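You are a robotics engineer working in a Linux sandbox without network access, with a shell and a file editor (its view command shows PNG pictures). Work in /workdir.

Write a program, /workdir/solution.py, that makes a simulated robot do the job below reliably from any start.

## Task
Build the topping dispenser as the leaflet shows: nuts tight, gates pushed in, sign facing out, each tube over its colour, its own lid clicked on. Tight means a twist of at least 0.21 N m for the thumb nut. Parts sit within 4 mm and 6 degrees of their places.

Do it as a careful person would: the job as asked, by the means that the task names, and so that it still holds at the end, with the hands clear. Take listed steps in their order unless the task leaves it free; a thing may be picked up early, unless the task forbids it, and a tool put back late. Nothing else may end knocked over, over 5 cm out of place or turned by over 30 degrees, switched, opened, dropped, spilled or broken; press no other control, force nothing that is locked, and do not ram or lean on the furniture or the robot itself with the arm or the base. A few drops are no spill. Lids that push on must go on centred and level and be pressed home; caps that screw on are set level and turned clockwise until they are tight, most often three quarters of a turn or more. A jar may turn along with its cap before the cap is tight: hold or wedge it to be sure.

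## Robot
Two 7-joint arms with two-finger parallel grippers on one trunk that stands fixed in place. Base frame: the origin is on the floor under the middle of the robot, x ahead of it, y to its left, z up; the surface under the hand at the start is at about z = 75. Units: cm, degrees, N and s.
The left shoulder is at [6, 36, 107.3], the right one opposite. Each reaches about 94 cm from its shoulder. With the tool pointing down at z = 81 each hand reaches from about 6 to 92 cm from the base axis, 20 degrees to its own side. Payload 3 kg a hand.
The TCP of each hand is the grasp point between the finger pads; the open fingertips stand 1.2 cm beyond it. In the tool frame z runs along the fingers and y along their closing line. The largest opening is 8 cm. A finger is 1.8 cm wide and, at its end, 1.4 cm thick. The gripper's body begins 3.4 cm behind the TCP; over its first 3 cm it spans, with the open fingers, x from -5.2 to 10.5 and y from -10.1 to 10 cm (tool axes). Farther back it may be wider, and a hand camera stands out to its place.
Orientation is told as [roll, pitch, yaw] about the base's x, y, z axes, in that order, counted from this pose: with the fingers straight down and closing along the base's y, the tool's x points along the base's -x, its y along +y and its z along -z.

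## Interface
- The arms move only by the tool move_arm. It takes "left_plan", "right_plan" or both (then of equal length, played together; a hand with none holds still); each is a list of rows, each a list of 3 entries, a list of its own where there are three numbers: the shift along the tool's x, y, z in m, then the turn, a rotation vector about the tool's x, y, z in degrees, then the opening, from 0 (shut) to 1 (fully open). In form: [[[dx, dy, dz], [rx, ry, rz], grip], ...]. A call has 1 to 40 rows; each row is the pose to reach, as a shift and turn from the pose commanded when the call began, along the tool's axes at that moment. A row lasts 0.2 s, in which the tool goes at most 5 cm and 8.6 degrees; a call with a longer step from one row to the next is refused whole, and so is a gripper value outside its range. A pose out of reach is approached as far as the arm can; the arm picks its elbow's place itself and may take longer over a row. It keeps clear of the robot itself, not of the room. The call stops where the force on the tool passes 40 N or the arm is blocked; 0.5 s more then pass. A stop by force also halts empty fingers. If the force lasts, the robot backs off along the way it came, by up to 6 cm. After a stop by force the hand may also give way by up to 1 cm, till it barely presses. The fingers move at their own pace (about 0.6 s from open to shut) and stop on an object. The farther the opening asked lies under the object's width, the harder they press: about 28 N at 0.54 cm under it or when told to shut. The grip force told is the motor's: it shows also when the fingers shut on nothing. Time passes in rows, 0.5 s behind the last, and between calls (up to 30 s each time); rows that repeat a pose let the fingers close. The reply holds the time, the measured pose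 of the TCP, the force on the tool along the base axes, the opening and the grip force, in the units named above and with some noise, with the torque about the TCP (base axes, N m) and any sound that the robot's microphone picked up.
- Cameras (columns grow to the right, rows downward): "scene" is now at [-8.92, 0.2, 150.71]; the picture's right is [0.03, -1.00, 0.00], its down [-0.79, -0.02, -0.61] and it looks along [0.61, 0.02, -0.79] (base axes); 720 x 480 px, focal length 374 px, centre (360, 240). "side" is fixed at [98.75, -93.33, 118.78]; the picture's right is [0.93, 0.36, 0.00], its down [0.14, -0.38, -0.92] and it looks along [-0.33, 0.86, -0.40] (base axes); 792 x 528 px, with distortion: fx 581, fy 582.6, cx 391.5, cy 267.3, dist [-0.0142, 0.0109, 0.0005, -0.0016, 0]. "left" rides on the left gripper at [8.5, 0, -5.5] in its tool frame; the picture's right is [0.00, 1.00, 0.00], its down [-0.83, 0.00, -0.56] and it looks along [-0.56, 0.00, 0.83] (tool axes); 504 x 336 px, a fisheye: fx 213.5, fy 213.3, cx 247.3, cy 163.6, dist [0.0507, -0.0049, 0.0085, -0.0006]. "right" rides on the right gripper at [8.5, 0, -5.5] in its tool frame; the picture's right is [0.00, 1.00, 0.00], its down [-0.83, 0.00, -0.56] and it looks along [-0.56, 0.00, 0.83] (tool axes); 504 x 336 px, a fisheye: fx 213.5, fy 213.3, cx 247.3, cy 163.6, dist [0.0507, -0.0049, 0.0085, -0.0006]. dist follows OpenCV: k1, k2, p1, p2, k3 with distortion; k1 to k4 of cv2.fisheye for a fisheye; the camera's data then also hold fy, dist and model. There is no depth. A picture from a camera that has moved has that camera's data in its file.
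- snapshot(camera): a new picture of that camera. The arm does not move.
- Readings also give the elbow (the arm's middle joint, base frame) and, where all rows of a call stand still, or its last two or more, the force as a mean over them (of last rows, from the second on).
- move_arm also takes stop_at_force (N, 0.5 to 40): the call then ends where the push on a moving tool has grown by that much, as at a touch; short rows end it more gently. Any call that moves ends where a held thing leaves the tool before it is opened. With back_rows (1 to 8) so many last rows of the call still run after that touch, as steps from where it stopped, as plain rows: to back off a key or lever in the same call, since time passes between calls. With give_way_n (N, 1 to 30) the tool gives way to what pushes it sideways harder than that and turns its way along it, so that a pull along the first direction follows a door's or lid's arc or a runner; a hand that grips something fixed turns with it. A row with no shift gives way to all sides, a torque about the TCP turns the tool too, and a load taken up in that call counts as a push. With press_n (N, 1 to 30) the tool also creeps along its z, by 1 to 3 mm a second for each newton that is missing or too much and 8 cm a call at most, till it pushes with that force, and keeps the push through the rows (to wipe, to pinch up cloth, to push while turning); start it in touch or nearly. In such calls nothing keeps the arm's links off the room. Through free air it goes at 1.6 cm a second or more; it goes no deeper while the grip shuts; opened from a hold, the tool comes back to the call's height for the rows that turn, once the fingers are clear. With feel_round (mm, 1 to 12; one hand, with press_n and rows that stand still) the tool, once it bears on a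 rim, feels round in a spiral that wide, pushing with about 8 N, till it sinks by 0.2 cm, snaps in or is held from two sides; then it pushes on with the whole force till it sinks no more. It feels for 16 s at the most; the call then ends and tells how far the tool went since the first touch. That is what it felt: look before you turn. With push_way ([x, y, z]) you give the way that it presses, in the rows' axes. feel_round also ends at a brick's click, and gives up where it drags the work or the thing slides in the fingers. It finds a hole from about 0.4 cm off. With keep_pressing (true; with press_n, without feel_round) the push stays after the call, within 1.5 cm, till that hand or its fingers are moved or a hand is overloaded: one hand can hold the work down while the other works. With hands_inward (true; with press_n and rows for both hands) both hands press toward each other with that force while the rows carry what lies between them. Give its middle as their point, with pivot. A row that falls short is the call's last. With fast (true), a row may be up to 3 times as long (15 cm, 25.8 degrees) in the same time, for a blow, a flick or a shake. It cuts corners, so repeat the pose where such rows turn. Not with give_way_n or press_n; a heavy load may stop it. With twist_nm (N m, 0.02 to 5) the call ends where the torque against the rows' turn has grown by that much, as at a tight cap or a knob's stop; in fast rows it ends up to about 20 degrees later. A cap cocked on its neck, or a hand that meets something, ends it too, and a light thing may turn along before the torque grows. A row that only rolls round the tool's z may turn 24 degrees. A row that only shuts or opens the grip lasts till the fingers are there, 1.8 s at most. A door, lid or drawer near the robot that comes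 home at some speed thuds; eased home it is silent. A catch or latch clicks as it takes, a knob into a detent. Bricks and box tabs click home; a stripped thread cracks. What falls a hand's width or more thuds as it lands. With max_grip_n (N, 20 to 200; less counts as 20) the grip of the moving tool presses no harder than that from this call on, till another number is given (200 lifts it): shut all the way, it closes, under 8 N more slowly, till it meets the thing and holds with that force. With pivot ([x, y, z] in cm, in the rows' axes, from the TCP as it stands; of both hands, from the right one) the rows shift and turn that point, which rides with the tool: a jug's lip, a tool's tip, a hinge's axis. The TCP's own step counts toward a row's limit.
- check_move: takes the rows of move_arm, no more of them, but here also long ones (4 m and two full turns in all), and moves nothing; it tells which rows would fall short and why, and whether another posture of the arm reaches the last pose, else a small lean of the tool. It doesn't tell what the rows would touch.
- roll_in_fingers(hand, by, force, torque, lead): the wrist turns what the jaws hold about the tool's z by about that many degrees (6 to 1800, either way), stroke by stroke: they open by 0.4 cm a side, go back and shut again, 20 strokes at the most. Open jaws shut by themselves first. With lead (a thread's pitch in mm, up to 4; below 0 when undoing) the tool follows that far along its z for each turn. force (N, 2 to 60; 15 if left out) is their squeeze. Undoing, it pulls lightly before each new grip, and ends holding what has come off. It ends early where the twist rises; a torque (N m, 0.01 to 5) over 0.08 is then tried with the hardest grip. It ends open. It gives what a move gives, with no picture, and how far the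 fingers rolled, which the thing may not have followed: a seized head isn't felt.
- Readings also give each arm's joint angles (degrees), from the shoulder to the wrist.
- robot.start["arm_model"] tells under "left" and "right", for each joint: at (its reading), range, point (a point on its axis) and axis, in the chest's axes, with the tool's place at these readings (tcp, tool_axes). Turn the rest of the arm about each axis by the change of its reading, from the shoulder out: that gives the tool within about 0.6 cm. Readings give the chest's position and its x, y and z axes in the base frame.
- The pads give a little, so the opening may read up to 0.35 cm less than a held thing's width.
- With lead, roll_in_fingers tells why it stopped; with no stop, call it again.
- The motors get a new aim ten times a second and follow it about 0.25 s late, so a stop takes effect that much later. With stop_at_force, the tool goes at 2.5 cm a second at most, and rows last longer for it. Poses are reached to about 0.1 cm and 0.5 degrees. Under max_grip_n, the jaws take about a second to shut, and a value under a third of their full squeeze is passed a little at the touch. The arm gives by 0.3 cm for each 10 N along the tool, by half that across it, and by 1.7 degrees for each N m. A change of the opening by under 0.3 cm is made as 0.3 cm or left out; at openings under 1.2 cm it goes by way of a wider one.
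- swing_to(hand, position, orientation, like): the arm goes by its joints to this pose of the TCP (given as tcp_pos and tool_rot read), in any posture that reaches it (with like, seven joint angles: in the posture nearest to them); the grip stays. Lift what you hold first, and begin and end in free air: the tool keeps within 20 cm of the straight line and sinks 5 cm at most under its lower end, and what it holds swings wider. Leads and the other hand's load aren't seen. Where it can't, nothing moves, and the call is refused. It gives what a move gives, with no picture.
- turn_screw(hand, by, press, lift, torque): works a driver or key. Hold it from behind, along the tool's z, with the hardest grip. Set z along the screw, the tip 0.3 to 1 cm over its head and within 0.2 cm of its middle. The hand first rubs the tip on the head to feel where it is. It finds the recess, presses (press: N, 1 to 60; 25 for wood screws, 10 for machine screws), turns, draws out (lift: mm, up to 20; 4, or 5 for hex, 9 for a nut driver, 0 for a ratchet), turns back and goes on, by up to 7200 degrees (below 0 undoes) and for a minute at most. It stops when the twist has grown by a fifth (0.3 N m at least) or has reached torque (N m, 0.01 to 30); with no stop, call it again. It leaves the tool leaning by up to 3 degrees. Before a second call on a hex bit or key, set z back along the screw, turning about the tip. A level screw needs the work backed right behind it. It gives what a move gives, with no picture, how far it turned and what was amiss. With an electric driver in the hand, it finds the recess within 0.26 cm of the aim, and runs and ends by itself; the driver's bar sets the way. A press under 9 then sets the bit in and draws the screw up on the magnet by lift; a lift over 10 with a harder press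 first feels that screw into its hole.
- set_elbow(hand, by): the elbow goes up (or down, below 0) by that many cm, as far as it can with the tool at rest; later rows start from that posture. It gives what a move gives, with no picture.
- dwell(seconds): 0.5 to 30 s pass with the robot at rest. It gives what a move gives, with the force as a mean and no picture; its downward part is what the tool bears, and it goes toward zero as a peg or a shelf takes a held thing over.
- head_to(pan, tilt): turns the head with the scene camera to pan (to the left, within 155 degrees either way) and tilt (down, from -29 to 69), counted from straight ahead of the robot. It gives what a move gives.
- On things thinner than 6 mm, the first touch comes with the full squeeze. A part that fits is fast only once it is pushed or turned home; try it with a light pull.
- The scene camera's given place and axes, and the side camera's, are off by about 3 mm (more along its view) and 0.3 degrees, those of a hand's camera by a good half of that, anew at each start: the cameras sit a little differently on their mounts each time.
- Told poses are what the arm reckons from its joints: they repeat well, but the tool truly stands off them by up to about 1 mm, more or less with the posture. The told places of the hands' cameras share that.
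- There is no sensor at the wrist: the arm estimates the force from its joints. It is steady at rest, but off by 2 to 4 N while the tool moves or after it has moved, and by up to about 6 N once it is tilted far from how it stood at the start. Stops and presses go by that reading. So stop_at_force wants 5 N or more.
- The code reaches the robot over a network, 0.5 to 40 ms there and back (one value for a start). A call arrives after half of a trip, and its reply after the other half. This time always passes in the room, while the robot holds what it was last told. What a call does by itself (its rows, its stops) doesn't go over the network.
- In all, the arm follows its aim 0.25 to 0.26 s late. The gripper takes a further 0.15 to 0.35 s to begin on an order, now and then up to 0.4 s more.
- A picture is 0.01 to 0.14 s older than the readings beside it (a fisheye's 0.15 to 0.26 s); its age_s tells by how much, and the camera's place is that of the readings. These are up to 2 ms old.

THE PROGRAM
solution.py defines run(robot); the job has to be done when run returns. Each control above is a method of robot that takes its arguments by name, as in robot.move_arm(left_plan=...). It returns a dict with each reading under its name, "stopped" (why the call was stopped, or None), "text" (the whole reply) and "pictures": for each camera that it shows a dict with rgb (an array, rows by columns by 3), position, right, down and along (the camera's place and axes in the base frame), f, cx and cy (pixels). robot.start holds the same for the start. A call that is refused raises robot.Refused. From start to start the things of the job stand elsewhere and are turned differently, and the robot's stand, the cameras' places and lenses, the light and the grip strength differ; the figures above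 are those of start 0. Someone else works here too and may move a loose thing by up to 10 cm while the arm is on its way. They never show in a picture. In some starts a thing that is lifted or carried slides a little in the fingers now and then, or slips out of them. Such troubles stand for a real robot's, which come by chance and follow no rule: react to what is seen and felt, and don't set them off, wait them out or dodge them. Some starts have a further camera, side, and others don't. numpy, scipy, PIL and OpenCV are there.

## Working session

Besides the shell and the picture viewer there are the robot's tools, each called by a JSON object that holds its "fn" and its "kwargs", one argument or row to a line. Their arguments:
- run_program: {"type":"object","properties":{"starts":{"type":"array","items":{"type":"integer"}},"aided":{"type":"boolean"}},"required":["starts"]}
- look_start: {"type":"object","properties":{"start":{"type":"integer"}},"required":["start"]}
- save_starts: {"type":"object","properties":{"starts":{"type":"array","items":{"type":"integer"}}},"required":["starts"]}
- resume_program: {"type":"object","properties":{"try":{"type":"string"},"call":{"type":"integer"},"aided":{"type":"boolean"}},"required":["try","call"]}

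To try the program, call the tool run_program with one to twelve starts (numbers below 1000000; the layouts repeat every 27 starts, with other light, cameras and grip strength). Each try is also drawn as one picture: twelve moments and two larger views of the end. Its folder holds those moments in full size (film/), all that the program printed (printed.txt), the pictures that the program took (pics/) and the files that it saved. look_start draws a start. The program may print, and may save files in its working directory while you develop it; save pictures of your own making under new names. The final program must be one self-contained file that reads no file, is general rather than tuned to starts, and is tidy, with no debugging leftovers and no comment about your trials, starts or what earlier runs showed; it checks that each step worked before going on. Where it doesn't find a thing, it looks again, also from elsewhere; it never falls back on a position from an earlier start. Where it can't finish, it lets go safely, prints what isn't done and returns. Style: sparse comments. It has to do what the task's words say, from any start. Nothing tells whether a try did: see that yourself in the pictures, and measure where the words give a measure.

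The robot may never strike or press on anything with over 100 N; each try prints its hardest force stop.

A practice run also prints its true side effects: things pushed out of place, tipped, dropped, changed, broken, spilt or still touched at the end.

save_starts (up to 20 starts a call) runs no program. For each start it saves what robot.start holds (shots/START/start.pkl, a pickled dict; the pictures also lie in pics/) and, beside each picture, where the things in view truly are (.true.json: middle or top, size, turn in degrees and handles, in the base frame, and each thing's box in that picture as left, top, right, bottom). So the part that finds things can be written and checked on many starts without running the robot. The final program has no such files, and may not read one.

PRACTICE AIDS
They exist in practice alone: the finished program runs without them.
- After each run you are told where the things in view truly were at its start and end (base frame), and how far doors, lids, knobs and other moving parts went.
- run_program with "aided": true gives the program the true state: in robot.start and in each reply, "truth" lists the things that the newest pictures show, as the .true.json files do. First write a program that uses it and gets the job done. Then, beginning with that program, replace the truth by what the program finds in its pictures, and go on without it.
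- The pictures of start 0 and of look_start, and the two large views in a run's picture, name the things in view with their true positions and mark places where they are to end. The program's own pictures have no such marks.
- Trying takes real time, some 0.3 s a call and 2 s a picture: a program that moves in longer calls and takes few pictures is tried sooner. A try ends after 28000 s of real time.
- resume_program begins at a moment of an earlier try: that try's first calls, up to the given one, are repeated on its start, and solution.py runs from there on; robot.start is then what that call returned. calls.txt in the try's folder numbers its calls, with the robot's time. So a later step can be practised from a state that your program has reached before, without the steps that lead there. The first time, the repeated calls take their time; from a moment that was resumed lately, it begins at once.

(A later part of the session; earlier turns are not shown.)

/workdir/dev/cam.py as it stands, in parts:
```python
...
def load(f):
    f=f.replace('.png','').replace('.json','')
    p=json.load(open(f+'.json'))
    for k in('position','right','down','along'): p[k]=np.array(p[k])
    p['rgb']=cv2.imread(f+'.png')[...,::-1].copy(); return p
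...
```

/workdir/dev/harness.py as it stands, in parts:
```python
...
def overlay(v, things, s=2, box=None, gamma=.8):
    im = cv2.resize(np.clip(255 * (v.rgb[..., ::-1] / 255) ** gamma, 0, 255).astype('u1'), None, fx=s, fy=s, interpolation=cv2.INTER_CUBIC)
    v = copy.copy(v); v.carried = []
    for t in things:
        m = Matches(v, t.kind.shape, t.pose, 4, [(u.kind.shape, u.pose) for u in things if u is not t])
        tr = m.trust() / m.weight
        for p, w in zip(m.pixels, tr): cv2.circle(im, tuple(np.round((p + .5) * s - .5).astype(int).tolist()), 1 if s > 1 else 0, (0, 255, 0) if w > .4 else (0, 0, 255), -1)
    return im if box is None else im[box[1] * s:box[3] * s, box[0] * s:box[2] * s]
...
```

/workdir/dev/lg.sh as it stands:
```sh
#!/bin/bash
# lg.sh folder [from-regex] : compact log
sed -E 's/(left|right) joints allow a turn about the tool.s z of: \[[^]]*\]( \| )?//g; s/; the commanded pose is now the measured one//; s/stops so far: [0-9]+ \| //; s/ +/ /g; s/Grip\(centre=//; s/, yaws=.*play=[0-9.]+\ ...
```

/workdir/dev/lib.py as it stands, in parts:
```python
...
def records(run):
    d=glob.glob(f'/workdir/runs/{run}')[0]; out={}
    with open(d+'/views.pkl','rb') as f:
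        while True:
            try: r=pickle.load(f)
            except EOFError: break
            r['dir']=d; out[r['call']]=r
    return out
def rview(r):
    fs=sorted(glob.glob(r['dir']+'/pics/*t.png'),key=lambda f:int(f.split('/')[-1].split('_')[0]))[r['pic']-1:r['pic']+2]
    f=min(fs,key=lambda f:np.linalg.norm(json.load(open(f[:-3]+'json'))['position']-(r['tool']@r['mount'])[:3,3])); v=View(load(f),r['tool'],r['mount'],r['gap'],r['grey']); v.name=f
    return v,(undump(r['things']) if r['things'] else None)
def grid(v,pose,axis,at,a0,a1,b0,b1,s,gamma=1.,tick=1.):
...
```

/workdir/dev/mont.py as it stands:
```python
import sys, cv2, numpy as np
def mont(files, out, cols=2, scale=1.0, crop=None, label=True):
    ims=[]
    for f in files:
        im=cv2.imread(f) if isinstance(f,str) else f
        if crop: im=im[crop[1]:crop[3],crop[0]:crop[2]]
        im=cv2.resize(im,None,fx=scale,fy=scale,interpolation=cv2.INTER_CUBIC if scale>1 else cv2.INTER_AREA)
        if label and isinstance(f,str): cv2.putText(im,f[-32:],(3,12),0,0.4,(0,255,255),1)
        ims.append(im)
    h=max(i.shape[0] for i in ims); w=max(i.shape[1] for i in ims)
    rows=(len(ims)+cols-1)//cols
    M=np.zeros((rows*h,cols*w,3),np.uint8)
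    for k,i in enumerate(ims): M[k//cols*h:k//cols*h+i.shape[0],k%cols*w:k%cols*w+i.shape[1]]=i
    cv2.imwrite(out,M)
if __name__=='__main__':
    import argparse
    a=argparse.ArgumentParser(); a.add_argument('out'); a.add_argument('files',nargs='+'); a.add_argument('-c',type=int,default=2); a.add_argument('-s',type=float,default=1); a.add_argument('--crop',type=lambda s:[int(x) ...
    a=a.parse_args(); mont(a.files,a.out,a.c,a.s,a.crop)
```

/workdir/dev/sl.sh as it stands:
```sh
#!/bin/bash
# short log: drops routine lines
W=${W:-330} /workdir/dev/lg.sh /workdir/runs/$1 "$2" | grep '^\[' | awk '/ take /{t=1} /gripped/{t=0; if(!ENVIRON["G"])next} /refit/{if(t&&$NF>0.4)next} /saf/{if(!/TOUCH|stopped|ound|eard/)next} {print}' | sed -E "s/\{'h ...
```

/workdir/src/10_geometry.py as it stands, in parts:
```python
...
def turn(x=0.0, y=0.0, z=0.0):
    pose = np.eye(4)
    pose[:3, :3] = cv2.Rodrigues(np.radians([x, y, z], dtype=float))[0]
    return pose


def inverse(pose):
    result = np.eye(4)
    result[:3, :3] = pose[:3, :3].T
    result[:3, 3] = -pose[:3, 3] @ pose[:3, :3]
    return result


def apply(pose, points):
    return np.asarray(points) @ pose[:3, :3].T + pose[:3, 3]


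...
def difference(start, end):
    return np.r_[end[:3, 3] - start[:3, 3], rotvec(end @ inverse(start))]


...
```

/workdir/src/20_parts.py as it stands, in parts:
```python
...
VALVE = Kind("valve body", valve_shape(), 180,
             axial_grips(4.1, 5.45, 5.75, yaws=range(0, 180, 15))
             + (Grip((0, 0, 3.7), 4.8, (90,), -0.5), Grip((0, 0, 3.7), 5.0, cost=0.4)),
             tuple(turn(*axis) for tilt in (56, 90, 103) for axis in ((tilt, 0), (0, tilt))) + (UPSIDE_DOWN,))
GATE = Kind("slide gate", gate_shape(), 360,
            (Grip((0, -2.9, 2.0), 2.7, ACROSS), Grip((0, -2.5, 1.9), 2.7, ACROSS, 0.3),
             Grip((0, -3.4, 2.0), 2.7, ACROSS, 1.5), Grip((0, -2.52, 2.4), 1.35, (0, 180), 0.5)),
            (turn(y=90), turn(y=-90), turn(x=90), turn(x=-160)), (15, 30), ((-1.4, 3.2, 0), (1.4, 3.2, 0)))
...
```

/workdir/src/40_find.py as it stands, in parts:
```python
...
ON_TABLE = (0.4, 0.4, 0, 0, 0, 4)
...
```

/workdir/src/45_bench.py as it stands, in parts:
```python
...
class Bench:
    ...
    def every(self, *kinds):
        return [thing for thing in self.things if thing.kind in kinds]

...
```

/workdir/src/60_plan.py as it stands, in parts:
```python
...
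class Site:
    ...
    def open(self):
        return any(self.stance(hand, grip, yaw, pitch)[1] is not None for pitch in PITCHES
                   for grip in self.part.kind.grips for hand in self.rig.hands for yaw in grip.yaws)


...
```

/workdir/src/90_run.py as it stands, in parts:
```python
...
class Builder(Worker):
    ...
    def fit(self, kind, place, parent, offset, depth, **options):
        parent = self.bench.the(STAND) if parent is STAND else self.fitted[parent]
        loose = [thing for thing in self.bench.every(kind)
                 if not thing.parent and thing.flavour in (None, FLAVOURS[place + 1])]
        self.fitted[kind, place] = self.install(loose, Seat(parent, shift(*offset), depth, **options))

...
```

```bash
cd /workdir && sed -i "s|/saf/{if|/max_grip_n\|set_elbow\|swing_to/{if(!/TOUCH\|stopped\|ound\|eard/)next} /saf/{if|" dev/sl.sh; dev/sl.sh 025_start20 "STEP 11" | grep -v "refit bridge" | cut -c1-200 | tail -n +9 | head -48
```

```text
[276] hold [-.03 -.01] .40 SLID [-.18 0 -.06 0 -1.93 0 ] .40 SLID [-.17 -.02 -.07 .22 -1.92 -.07] .33 gap 4.00
[278] hold [0 .01] .49 gap 4.00
[283] {'saf': 7} left [60.4, -1.69, 89.19] F [.4, .7, .8] gap 4.00 TOUCH
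[283] short .40
[284] {'press_n': 10, 'feel_round': 3, 'push_way': [-.03, -.0, 1.0]} left [60.39, -1.61, 89.16] F [-12.6, 3.2, 8.0] gap 4.00 the left tool went since the first touch: [.02, .08, -.02]
[284] felt .37 [ .07 .04 .03 .68 -.2 .7 ]
[287] hold [-.04 -.01] .44 gap 4.00
[289] hold [-.02 .01] .45 gap 4.00
[292] {'saf': 7} left [60.27, -1.63, 89.9] F [1.5, -1.4, .7] gap 4.00 TOUCH
[292] short 1.10
[293] {'press_n': 10, 'feel_round': 3, 'push_way': [-.03, -.0, 1.0]} left [60.39, -1.63, 89.15] F [-6.9, 1.2, 10.0] gap 4.00 the left tool went since the first touch: [.13, .02, -.01]
[293] felt .35 [-.1 .09 .75 .55 .3 1.4 ]
[294] TROUBLE the valve body doesn't go home
[296] hold [.04 .02] .43 gap 4.00
[310] refit stand (61.59 5.83 75.00|86.1) [-.1 0 0 0 0 -.34] .52
[310] take valve body (78.77 23.18 75.00|74.5) left (0, 0, 5.45) lean 0 .51
[315] refit valve body (78.17 22.41 75.00|74.5) [-.58 -.68 0 0 0 .6 ] .14
[321] found again valve body [('(75.02 14.72 77.40|90.7 t90.0)', np.float64(0.72))]
[321] TROUBLE there is no way to take the valve body
[330] take valve body (58.19 30.99 75.65|-178.6) left (0, 0, 5.45) lean 10 1.18
[333] refit tube (50.02 31.23 75.65|0.0) [-.01 .04 0 0 0 .01] .15
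[335] refit tube (50.05 31.25 75.65|0.0) [.02 .07 0 0 0 .03] .21
[345] hold [.08 .02] .44 gap 4.05
[347] hold [0 .01] .46 gap 4.05
[350] {'saf': 7} left [60.29, -1.59, 89.36] F [.2, -.2, .1] gap 4.01 TOUCH
[350] short .52
[351] {'press_n': 10, 'feel_round': 3, 'push_way': [-.17, .0, .99]} left [60.35, -1.62, 89.35] F [-1.8, 1.5, 2.0] gap 4.01 the left tool went since the first touch: [.06, -.05, .0] | stopped in row 3 
[351] felt .52 [-.03 -.06 .01 -.61 .62 -2.16]
[354] hold [0 .] .45 gap 4.01
[356] hold [-.02 -.01] .46 gap 4.01
[362] {'saf': 7} left [60.3, -1.57, 89.37] F [.0, -.2, 2.2] gap 4.01 TOUCH
[362] short .53
[363] {'press_n': 10, 'feel_round': 3, 'push_way': [-.18, -.0, .98]} left [60.36, -1.66, 89.35] F [-2.7, -.2, .6] gap 4.01 the left tool went since the first touch: [.06, -.07, -.01] | stopped in row 
[363] felt .51 [ .01 -.11 .02 -1.06 -.09 -.79]
[366] hold [-.01 0 ] .47 gap 4.01
[368] hold [-.01 0 ] .48 gap 4.01
[372] {'saf': 7} left [60.27, -1.6, 89.31] F [-.4, .1, 1.2] gap 4.01 TOUCH
[372] short .47
[373] {'press_n': 10, 'feel_round': 3, 'push_way': [-.17, -.0, .99]} left [60.06, -1.48, 89.37] F [-1.3, -1.3, .9] gap 4.01 the left tool went since the first touch: [-.16, .1, .04] | stopped in row 3
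[373] felt .53 [ .09 .23 -.04 2.1 -.51 -.58]
[374] TROUBLE the valve body doesn't go home
[377] hold [ .01 -.02] .42 gap 4.01
[382] end; cpu 73.62
```

```bash
cd /workdir && cat dev/ov.py; python dev/ov.py 025_start20 257 265 267 278 box=150,110,350,290 s=3 c=2
```

```text
exec(open('/workdir/dev/lib.py').read())
# ov.py run calls... [box=l,t,r,b] [s=2] [c=2] [raw=1]
o=dict(a.split('=') for a in sys.argv if '=' in a); R=records(sys.argv[1]); ims=[]
for c in [int(a) for a in sys.argv[2:] if '=' not in a]:
    v,b=rview(R[c]); im=overlay(v,[] if 'raw' in o else [t for t in b.things if np.linalg.norm(t.centre-v.eye)<float(o.get('d',35))],int(o.get('s',2)),eval(o.get('box','None')),float(o.get('g',.7)))
    cv2.putText(im,str(c),(5,18),0,.6,(0,255,255),2); ims.append(im)
mont(ims,'/tmp/m.png',min(len(ims),int(o.get('c',2))))
```

View /tmp/m.png

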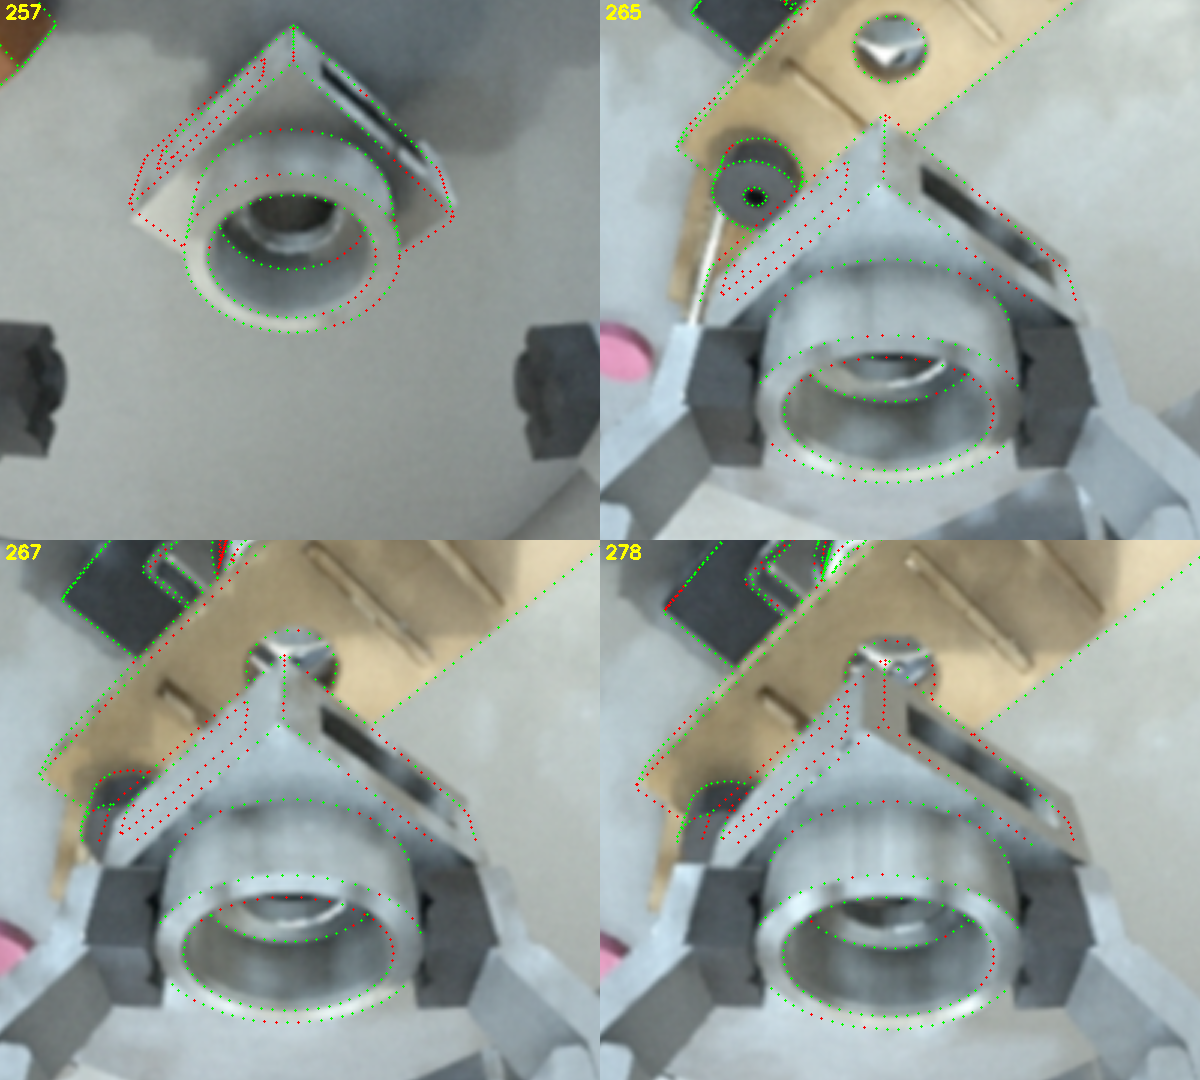

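```bash
cd /workdir && dev/sl.sh 025_start10 "STEP 11" | grep -v "refit bridge" | cut -c1-210 | head -75; echo; dev/sl.sh 025_start3 "STEP 1 " | sed '/STEP 2 /q' | cut -c1-200;  dev/sl.sh 025_start3 "STEP 11 " | grep "take\|short\|TROU" | cut -c1-150
```

```text
[257] STEP 11 valve body
[257] take valve body (72.51 47.63 75.00|130.9) left (0, 0, 5.45) lean 0 .32
[270] hold [-.02 -.01] .62 gap 4.03
[272] hold [ 0 -.] .65 gap 4.03
[277] {'saf': 7} left [60.95, .04, 88.89] F [-1.4, .8, 1.2] gap 3.98 TOUCH
[277] short .04
[280] seated [ .14 .01 -.04 -.18 -.85 -.03] .69
[280] STEP 12 valve body
[280] take valve body (65.04 48.16 75.00|177.3) left (0, 0, 5.45) lean 0 .46
[293] hold [-.09 0 ] .65 gap 4.03
[295] hold [0 .] .68 gap 4.03
[299] {'saf': 7} left [62.26, 7.66, 88.81] F [-1.8, 1.3, 1.5] gap 4.00 TOUCH
[299] short -.04
[302] seated [-.04 0 -.02 -.65 .38 -.67] .64
[302] STEP 13 valve body
[302] take valve body (57.78 57.22 75.00|176.6) left (0, 0, 5.45) lean 10 1.54
[315] {} left [59.24, 46.41, 86.57] F [-2.5, .8, -1.1] gap 3.56 stopped in row 5 (left hand): the held thing left the tool
[315] TROUBLE the valve body has slipped
[316] TROUBLE the valve body has slipped
[328] refit stand (63.08 7.43 75.00|80.1) [-.02 0 0 0 0 -.13] .52
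[340] found again valve body [('(57.99 54.21 75.00|-178.4)', np.float64(0.68))]
[340] take valve body (57.99 54.21 75.00|-178.4) left (0, 0, 5.45) lean 0 .63
[355] hold [-.11 0 ] .68 gap 4.06
[357] hold [0 .] .66 gap 4.06
[360] short -.01
[363] seated [ .1 -.01 -.06 -.06 -.78 -.35] .65
[363] STEP 14 slide gate
[363] take slide gate (82.79 15.43 75.00|86.8) left (0, -2.9, 2.0) lean 15 3.45
[376] hold [-.1 -.01] .53 SLID [ 0 -.01 .03 0 .1 0 ] .48 SLID [-.1 0 .06 .03 .67 -.17] .53 gap 2.80
[376] refit valve body (61.03 .02 83.40|80.2) [.06 .01 0 0 0 .17] .69
[378] hold [0 .] .72 gap 2.80
[378] refit valve body (61.03 .02 83.40|78.8) [0 0 0 0 0 -1.41] .46
[382] {'saf': 7} left [69.06, -1.48, 88.27] F [-.7, -.3, .1] gap 2.80 TOUCH
[382] short 4.76
[383] {'press_n': 10, 'feel_round': 3, 'push_way': [.96, -.01, -.27]} left [68.29, -1.62, 88.32] F [.0, -.5, -1.6] gap 2.80 the left tool went since the first touch: [-.66, -.14, -.02] | stopped in row 3 (left 
[383] felt 4.05 [ .69 -.29 -.25 -1.14 -.62 1.24]
[386] hold [0 .01] .69 gap 2.80
[386] refit valve body (61.04 .05 83.40|79.1) [.01 .03 0 0 0 .32] .68
[388] hold [0 .] .70 gap 2.80
[388] refit valve body (60.94 .07 83.40|79.1) [-.1 .02 0 0 0 0 ] .49
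[393] {'saf': 7} left [68.98, -1.45, 88.27] F [-.9, -1.4, .2] gap 2.80 TOUCH
[393] short 4.80
[394] {'press_n': 10, 'feel_round': 3, 'push_way': [.96, .0, -.28]} left [68.29, -1.47, 88.89] F [.0, -.3, -.2] gap 2.80 the left tool went since the first touch: [-.7, -.07, .6] | stopped in row 3 (left hand):
[394] felt 4.14 [ .47 -.15 -.79 -.99 -.21 .38]
[397] hold [ 0 -.] .69 gap 2.80
[397] refit valve body (61.04 .12 83.40|79.9) [.1 .04 0 0 0 .83] .59
[399] hold [0 -.] .69 gap 2.80
[399] refit valve body (61.03 .15 83.40|80.2) [-.01 .04 0 0 0 .25] .49
[402] {'saf': 7} left [68.91, -1.21, 88.31] F [-.7, .0, -1.1] gap 2.80 TOUCH
[402] short 4.60
[403] {'press_n': 10, 'feel_round': 3, 'push_way': [.96, .0, -.27]} left [68.18, -1.15, 89.17] F [5.6, -7.4, -2.4] gap 2.80 the left tool went since the first touch: [-.61, .02, .81]
[403] felt 3.90 [ .47 -.06 -1.03 -.7 -.8 -.01]
[404] TROUBLE the slide gate doesn't go home
[406] hold [.03 .02] .21 SLID [ .11 0 -.34 0 6.06 0 ] .26 SLID [-.12 -.01 -.23 .19 6.7 -.08] .22 gap 2.80
[407] {'saf': 6} left [78.41, -.82, 78.99] F [1.1, -.2, -1.5] gap 2.80 TOUCH
[407] TROUBLE something is in the way under the slide gate
[409] hold [-.01 0 ] .29 gap 2.80
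[410] {'saf': 6} left [78.05, -.84, 79.24] F [-.5, .1, -.9] gap 2.80 TOUCH
[410] TROUBLE something is in the way under the slide gate
[412] hold [-.05 0 ] .21 SLID [ .09 0 -.32 0 7.4 0 ] .28 SLID [ .11 -.01 -.34 -.13 7.53 -.14] .21 gap 2.80
[413] {'saf': 6} left [78.04, -.78, 79.34] F [.1, 1.4, -2.4] gap 2.80 TOUCH
[413] end; cpu 70.41

[34] STEP 1 stand
[34] stand (75.05 7.72 75.00|47.9) -1 (64.50 8.00 75.00|80.0 t0.0) []
[37] refit stand (75.06 7.69 75.00|48.1) [ .01 -.02 0 0 0 .19] .60
[40] draw towed left (75.06 7.69 75.00|48.1) (71.36 4.18 75.00|47.5 t0.0) 1.79
[50] refit stand (71.55 4.63 75.00|47.3) [ .19 .45 0 0 0 -.17] .50
[52] refit stand (71.57 4.58 75.00|47.4) [ .01 -.05 0 0 0 .1 ] .46
[55] draw swung left (71.57 4.58 75.00|47.4) (64.67 8.48 75.00|80.0 t0.0) 1.79
[67] refit stand (64.35 8.74 75.00|79.1) [-.32 .26 0 0 0 -.94] .50
[67] STEP 2 crumb tray
[296] take valve body (58.07 31.24 75.65|179.0) left (0, 0, 5.45) lean 0 .57
[308] TROUBLE the valve body has slipped
[308] TROUBLE there is no place to put the valve body down
[308] TROUBLE there is no place to put the valve body down
```

```bash
cd /workdir && dev/lg.sh runs/025_start3 "STEP 11 " | cut -c1-250; python dev/ov.py 025_start10 369 376 378 386 388 406 box=130,60,370,280 s=2 c=3
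```

```text
[296] STEP 11 valve body
[296] take valve body (58.07 31.24 75.65|179.0) left (0, 0, 5.45), width=4.1 lean 0 .57
[298] {'max_grip_n': 200} left [58.12, 31.28, 89.52] F [-.4, -.1, -1.1] gap 8.01 
[299] refit slide gate (69.46 36.82 75.00|116.3) [-.06 -.13 0 0 0 .84] .59
[299] refit valve body (57.94 31.23 75.65|177.2) [-.13 0 0 0 0 -1.82] .53
[301] refit slide gate (69.36 36.81 75.00|116.0) [-.11 -.01 0 0 0 -.3 ] .52
[301] refit valve body (57.90 31.26 75.65|177.8) [-.04 .02 0 0 0 .66] .51
[302] {'max_grip_n': 200} left [57.91, 31.24, 84.59] F [.8, 1.5, .5] gap 5.71 
[304] {'saf': 6} left [57.89, 31.32, 81.09] F [-.4, 2.1, -.4] gap 5.71 
[306] {'max_grip_n': 20} left [57.9, 31.2, 81.12] F [-1.3, 1.8, .4] gap 4.06 
[306] gripped 4.06 16.0 [-1.3 1.8 .4] [ 0 -.06 .02 -.09 .2 .07]
[308] {} left [58.24, 28.42, 89.46] F [-.1, 2.3, -.7] gap 2.88 stopped in row 5 (left hand): the held thing left the tool
[308] TROUBLE the valve body has slipped
[308] TROUBLE there is no place to put the valve body down
[308] TROUBLE there is no place to put the valve body down
[308] end; cpu 73.95Traceback (most recent call last):
  File "/workdir/dev/ov.py", line 5, in <module>
    v,b=rview(R[c]); im=overlay(v,[] if 'raw' in o else [t for t in b.things if np.linalg.norm(t.centre-v.eye)<float(o.get('d',35))],int(o.get('s',2)),eval(o.get('box','None')),float(o.get('g',.7)))
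              ~^^^
KeyError: 369
```

View /tmp/m.png

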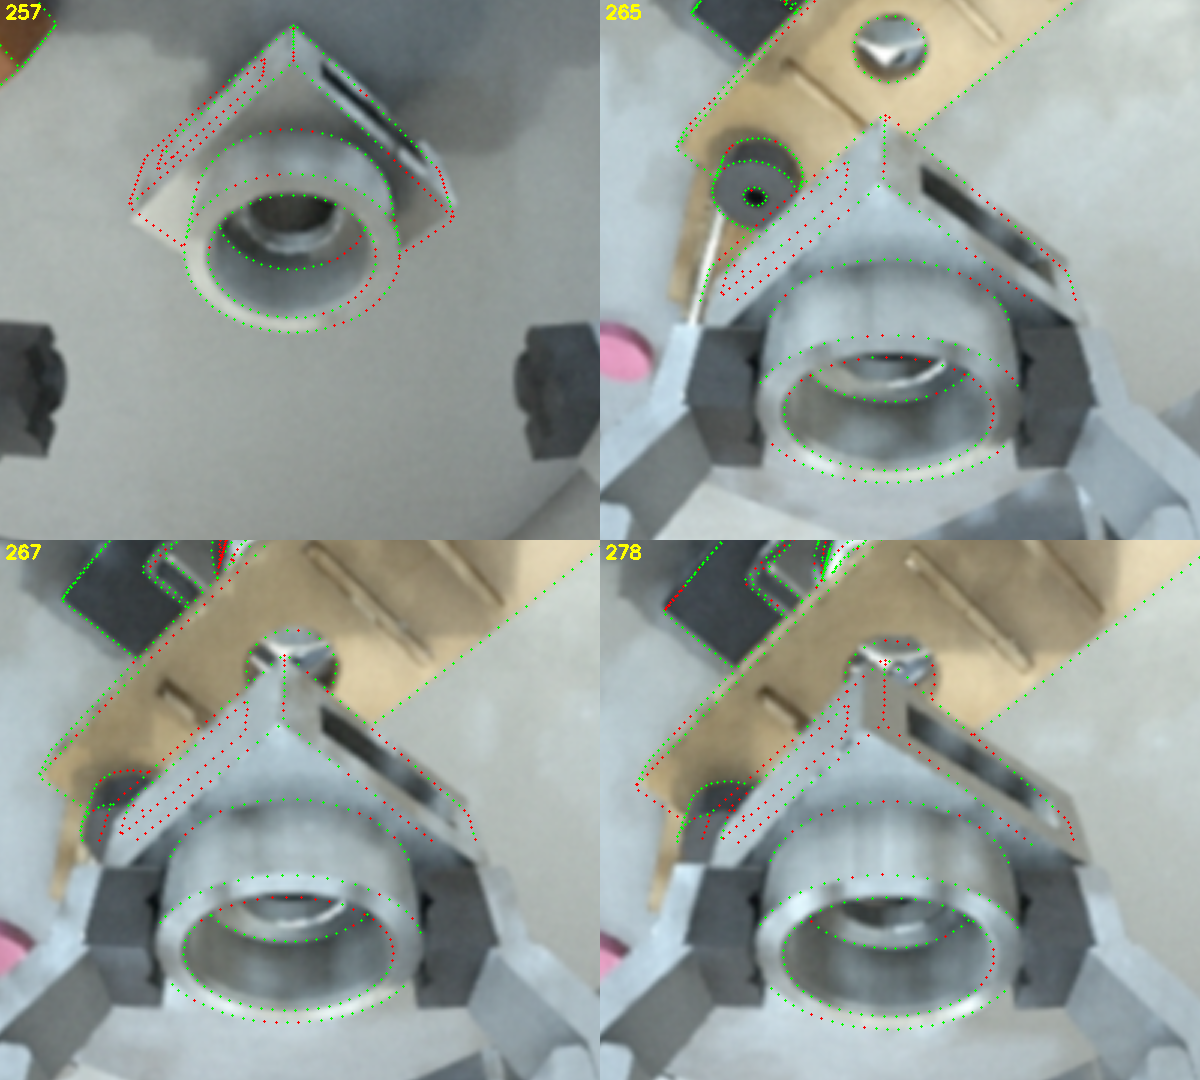

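```bash
cd /workdir && sed -i 's/    v,b=rview(R\[c\])/    c=min(R,key=lambda k:abs(k-c)); v,b=rview(R[c])/' dev/ov.py; rm /tmp/m.png; python dev/ov.py 025_start10 369 376 378 386 388 406 box=130,60,370,280 s=2 c=3
```

```text
(no output)
```

View /tmp/m.png

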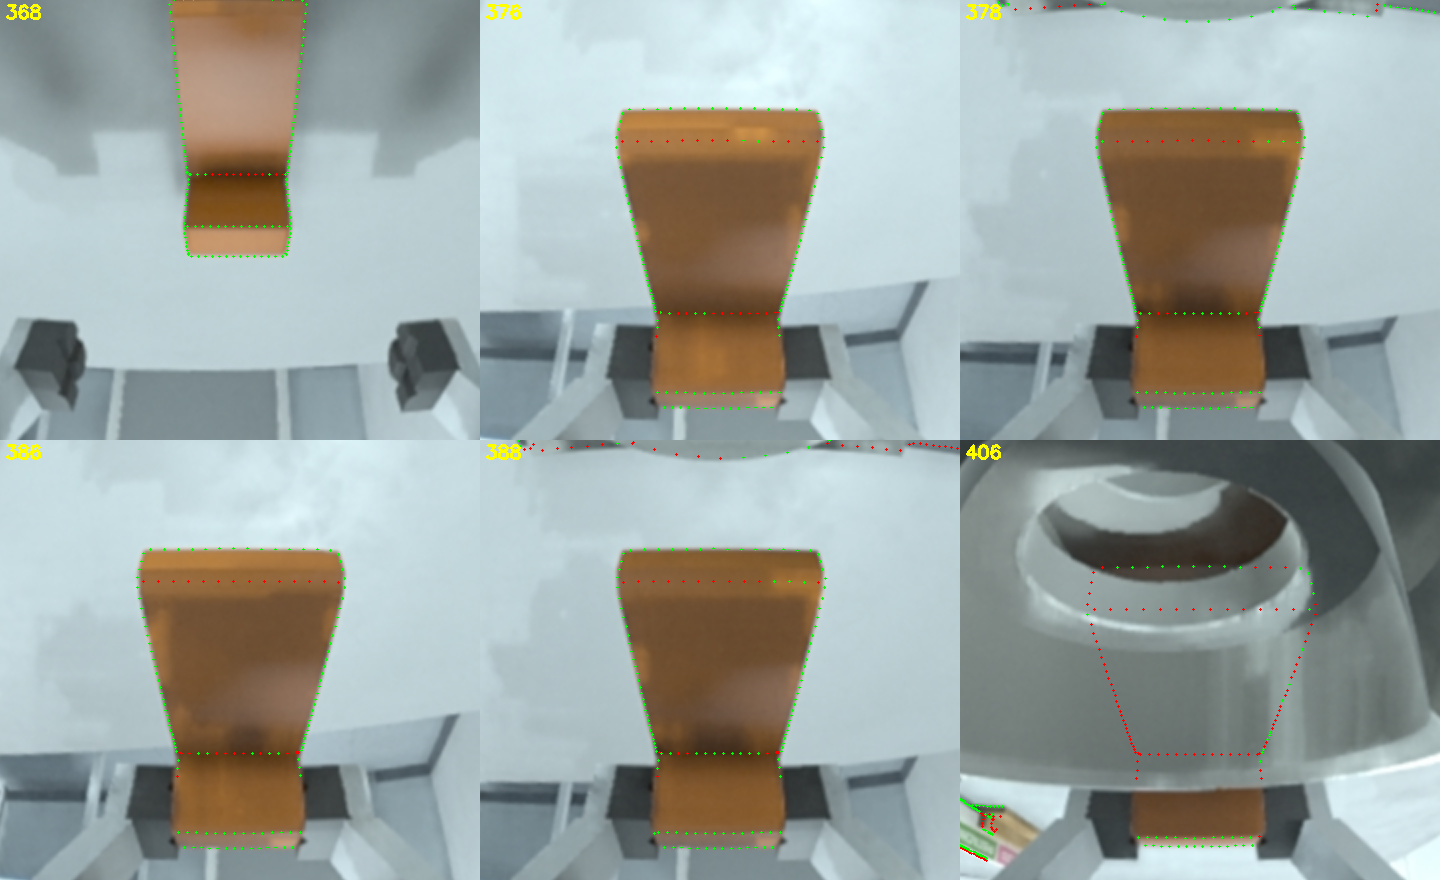

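```bash
cd /workdir && grep -E "^\[(379|38[0-5]|39[3-5]|40[2-5]) " runs/025_start10/log.txt | grep move_arm | sed -E 's/(left|right) joints allow[^|]*\|//g' | cut -c1-560; grep -E "^ *(38[1-4]|40[2-4])\b" runs/025_start10/calls.txt | cut -c1-200; cat > /tmp/t.py <<'EOF'
exec(open('/workdir/dev/lib.py').read())
R=records('025_start10'); ims=[]
for c,box in ((366,(200,20,300,140)),(368,(190,10,310,154)),(378,(170,0,330,192))):
    v,b=rview(R[c]); im=overlay(v,[],6,box,.8); ims.append(cv2.resize(im,(480,576)))
cv2.imwrite('/tmp/m.png',np.hstack(ims))
EOF
python /tmp/t.py; python -c "
import json
for t in json.load(open('/workdir/shots/10/pics/000_scene.true.json'))['things']:
    if 'gate' in t['name'] or 'valve' in t['name']: print(t)" | head -2 | cut -c1-700
```

```text
[379 1280s]     move_arm {'max_grip_n': 200} left [70.08, -1.74, 88.09] F [-2.3, 0.5, 0.1] T [-0.13, -0.3, 0.15] gap 2.80 left joints allow a turn about the tool's z of: [260.0, -120.0]
[382 1287s]     move_arm {'stop_at_force': 7} left [69.06, -1.48, 88.27] F [-0.7, -0.3, 0.1] T [-0.04, -0.14, -0.03] gap 2.80  stopped in row 7 (left hand): the force on the tool changed by as much as was asked; the commanded pose now lies on the row's line, as far along as the tool got
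[383 1358s]     move_arm {'press_n': 10, 'feel_round': 3, 'push_way': [0.96, -0.01, -0.27]} left [68.29, -1.62, 88.32] F [0.0, -0.5, -1.6] T [0.16, -0.2, -0.04] gap 2.80  the left tool went since the first touch: [-0.66, -0.14, -0.02] | stopped in row 3 (left hand): it sank and bears again, or is held from two sides; the commanded pose is now the measured one
[393 1385s]     move_arm {'stop_at_force': 7} left [68.98, -1.45, 88.27] F [-0.9, -1.4, 0.2] T [-0.04, -0.16, 0.15] gap 2.80  stopped in row 8 (left hand): the force on the tool changed by as much as was asked; the commanded pose now lies on the row's line, as far along as the tool got
[394 1443s]     move_arm {'press_n': 10, 'feel_round': 3, 'push_way': [0.96, 0.0, -0.28]} left [68.29, -1.47, 88.89] F [0.0, -0.3, -0.2] T [-0.12, -0.27, 0.04] gap 2.80  the left tool went since the first touch: [-0.7, -0.07, 0.6] | stopped in row 3 (left hand): it sank and bears again, or is held from two sides; the commanded pose is now the measured one
[402 1465s]     move_arm {'stop_at_force': 7} left [68.91, -1.21, 88.31] F [-0.7, 0.0, -1.1] T [-0.19, -0.11, 0.1] gap 2.80  stopped in row 9 (left hand): the force on the tool changed by as much as was asked; the commanded pose now lies on the row's line, as far along as the tool got
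[403 1527s]     move_arm {'press_n': 10, 'feel_round': 3, 'push_way': [0.96, 0.0, -0.27]} left [68.18, -1.15, 89.17] F [5.6, -7.4, -2.4] T [-0.29, -0.46, 0.54] gap 2.80  the left tool went since the first touch: [-0.61, 0.02, 0.81]
381 1007.6 s move_arm
382 1009.5 s move_arm
383 1023.2 s move_arm
384 1025.1 s move_arm
402 1054.7 s move_arm
403 1066.4 s move_arm
404 1068.3 s move_arm
{'name': 'valve body', 'centre': [72.6, 47.6, 77.7], 'size': [4.8, 5.0, 5.5], 'yaw': -49.0, 'tilt': 0, 'foot_top_z': [75.0, 80.5], 'box': [237, 174, 257, 192]}
{'name': 'slide gate', 'centre': [80.0, 28.8, 76.3], 'size': [2.8, 6.4, 2.6], 'yaw': -125.0, 'tilt': 0, 'foot_top_z': [75.0, 77.6], 'box': [296, 175, 313, 186]}
```

View /tmp/m.png

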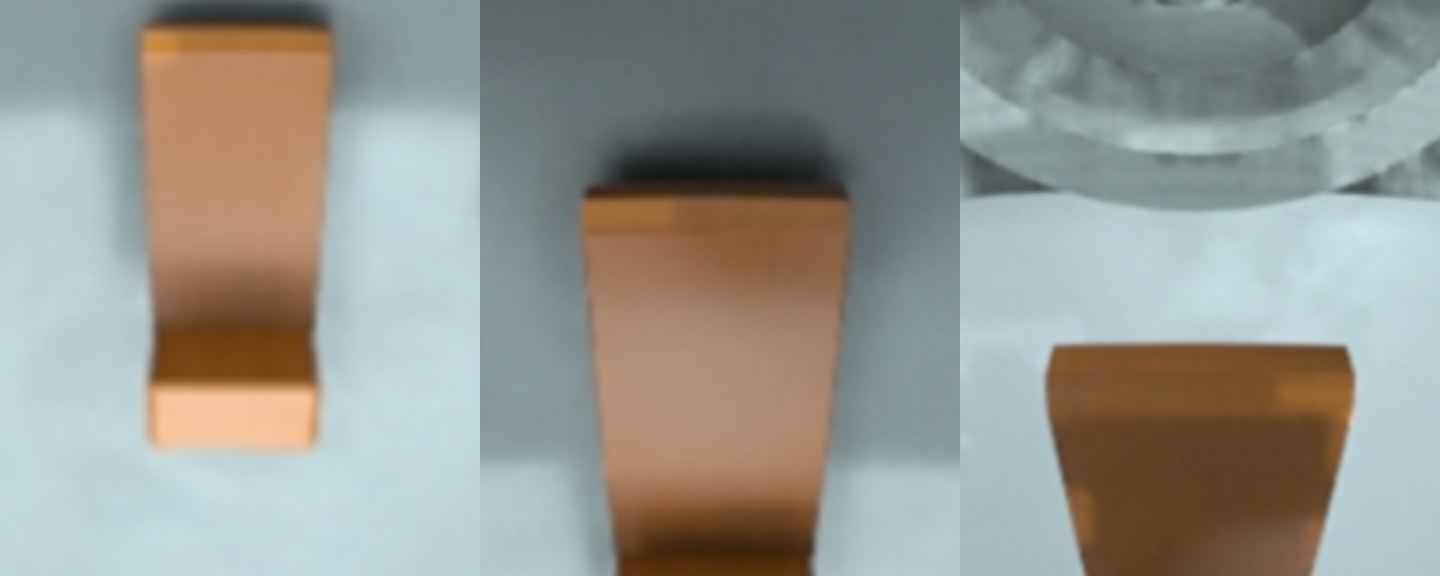

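```bash
cd /workdir && cat > /tmp/t.py <<'EOF'
exec(open('/workdir/dev/lib.py').read())
ims=[]
R=records('025_start20'); v,b=rview(R[265]); t=min(b.every(VALVE),key=lambda t:np.linalg.norm(t.centre-v.eye))
p,s=fit(VALVE.shape,t.pose@turn(z=90),[v],(.1,.05,.05,.3,.3,3)); print(s,difference(t.pose@turn(z=90),p))
sg=np.sign(apply(inverse(p),v.eye)[1]); ims.append(grid(v,p,'y',2.5*sg,-2.8,2.8,1.8,4.4,110,.7,.5))
# gates seen most from the side, near
c=[]
for run in ('025_start20','025_start10','025_start3','024_start10','023_start10'):
    for k,r in records(run).items():
        if not r['things']: continue
        eye=(r['tool']@r['mount'])
        for n,pose,*_ in r['things']:
            if n=='slide gate':
                e=apply(inverse(pose),eye[:3,3])-(0,3,0); d=np.linalg.norm(e); l=apply(inverse(eye)@pose,(0,3,0))
                if l[2]/d>.55 and abs(l[1])/d<.55: c.append((abs(e[0])/d/d,run,k,pose,e))
c.sort(key=lambda x:-x[0])
for w,run,k,pose,e in c[:3]:
    v,b=rview(records(run)[k]); p,s=fit(GATE.shape,pose,[v],ON_TABLE); print(run,k,e,s)
    ims.append(grid(v,p,'x',1.4*np.sign(e[0]),-2,3.6,-.6,2,110,.7,.5))
cv2.imwrite('/tmp/m.png',np.vstack([np.hstack([i[:280,:610] for i in ims[:2]]),np.hstack([i[:280,:610] for i in ims[2:]])]))
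EOF
python /tmp/t.py
```

```text
0.6841552367565552 [ 0.03 -0.03 -0.02 -0.04 -0.02  3.47]
025_start10 368 [12.73  1.69  9.09] 0.7222475761445162
024_start10 296 [12.77  1.7   9.09] 0.7161260298846106
025_start3 200 [-7.76  0.23 10.53] 0.6195679976227402
```

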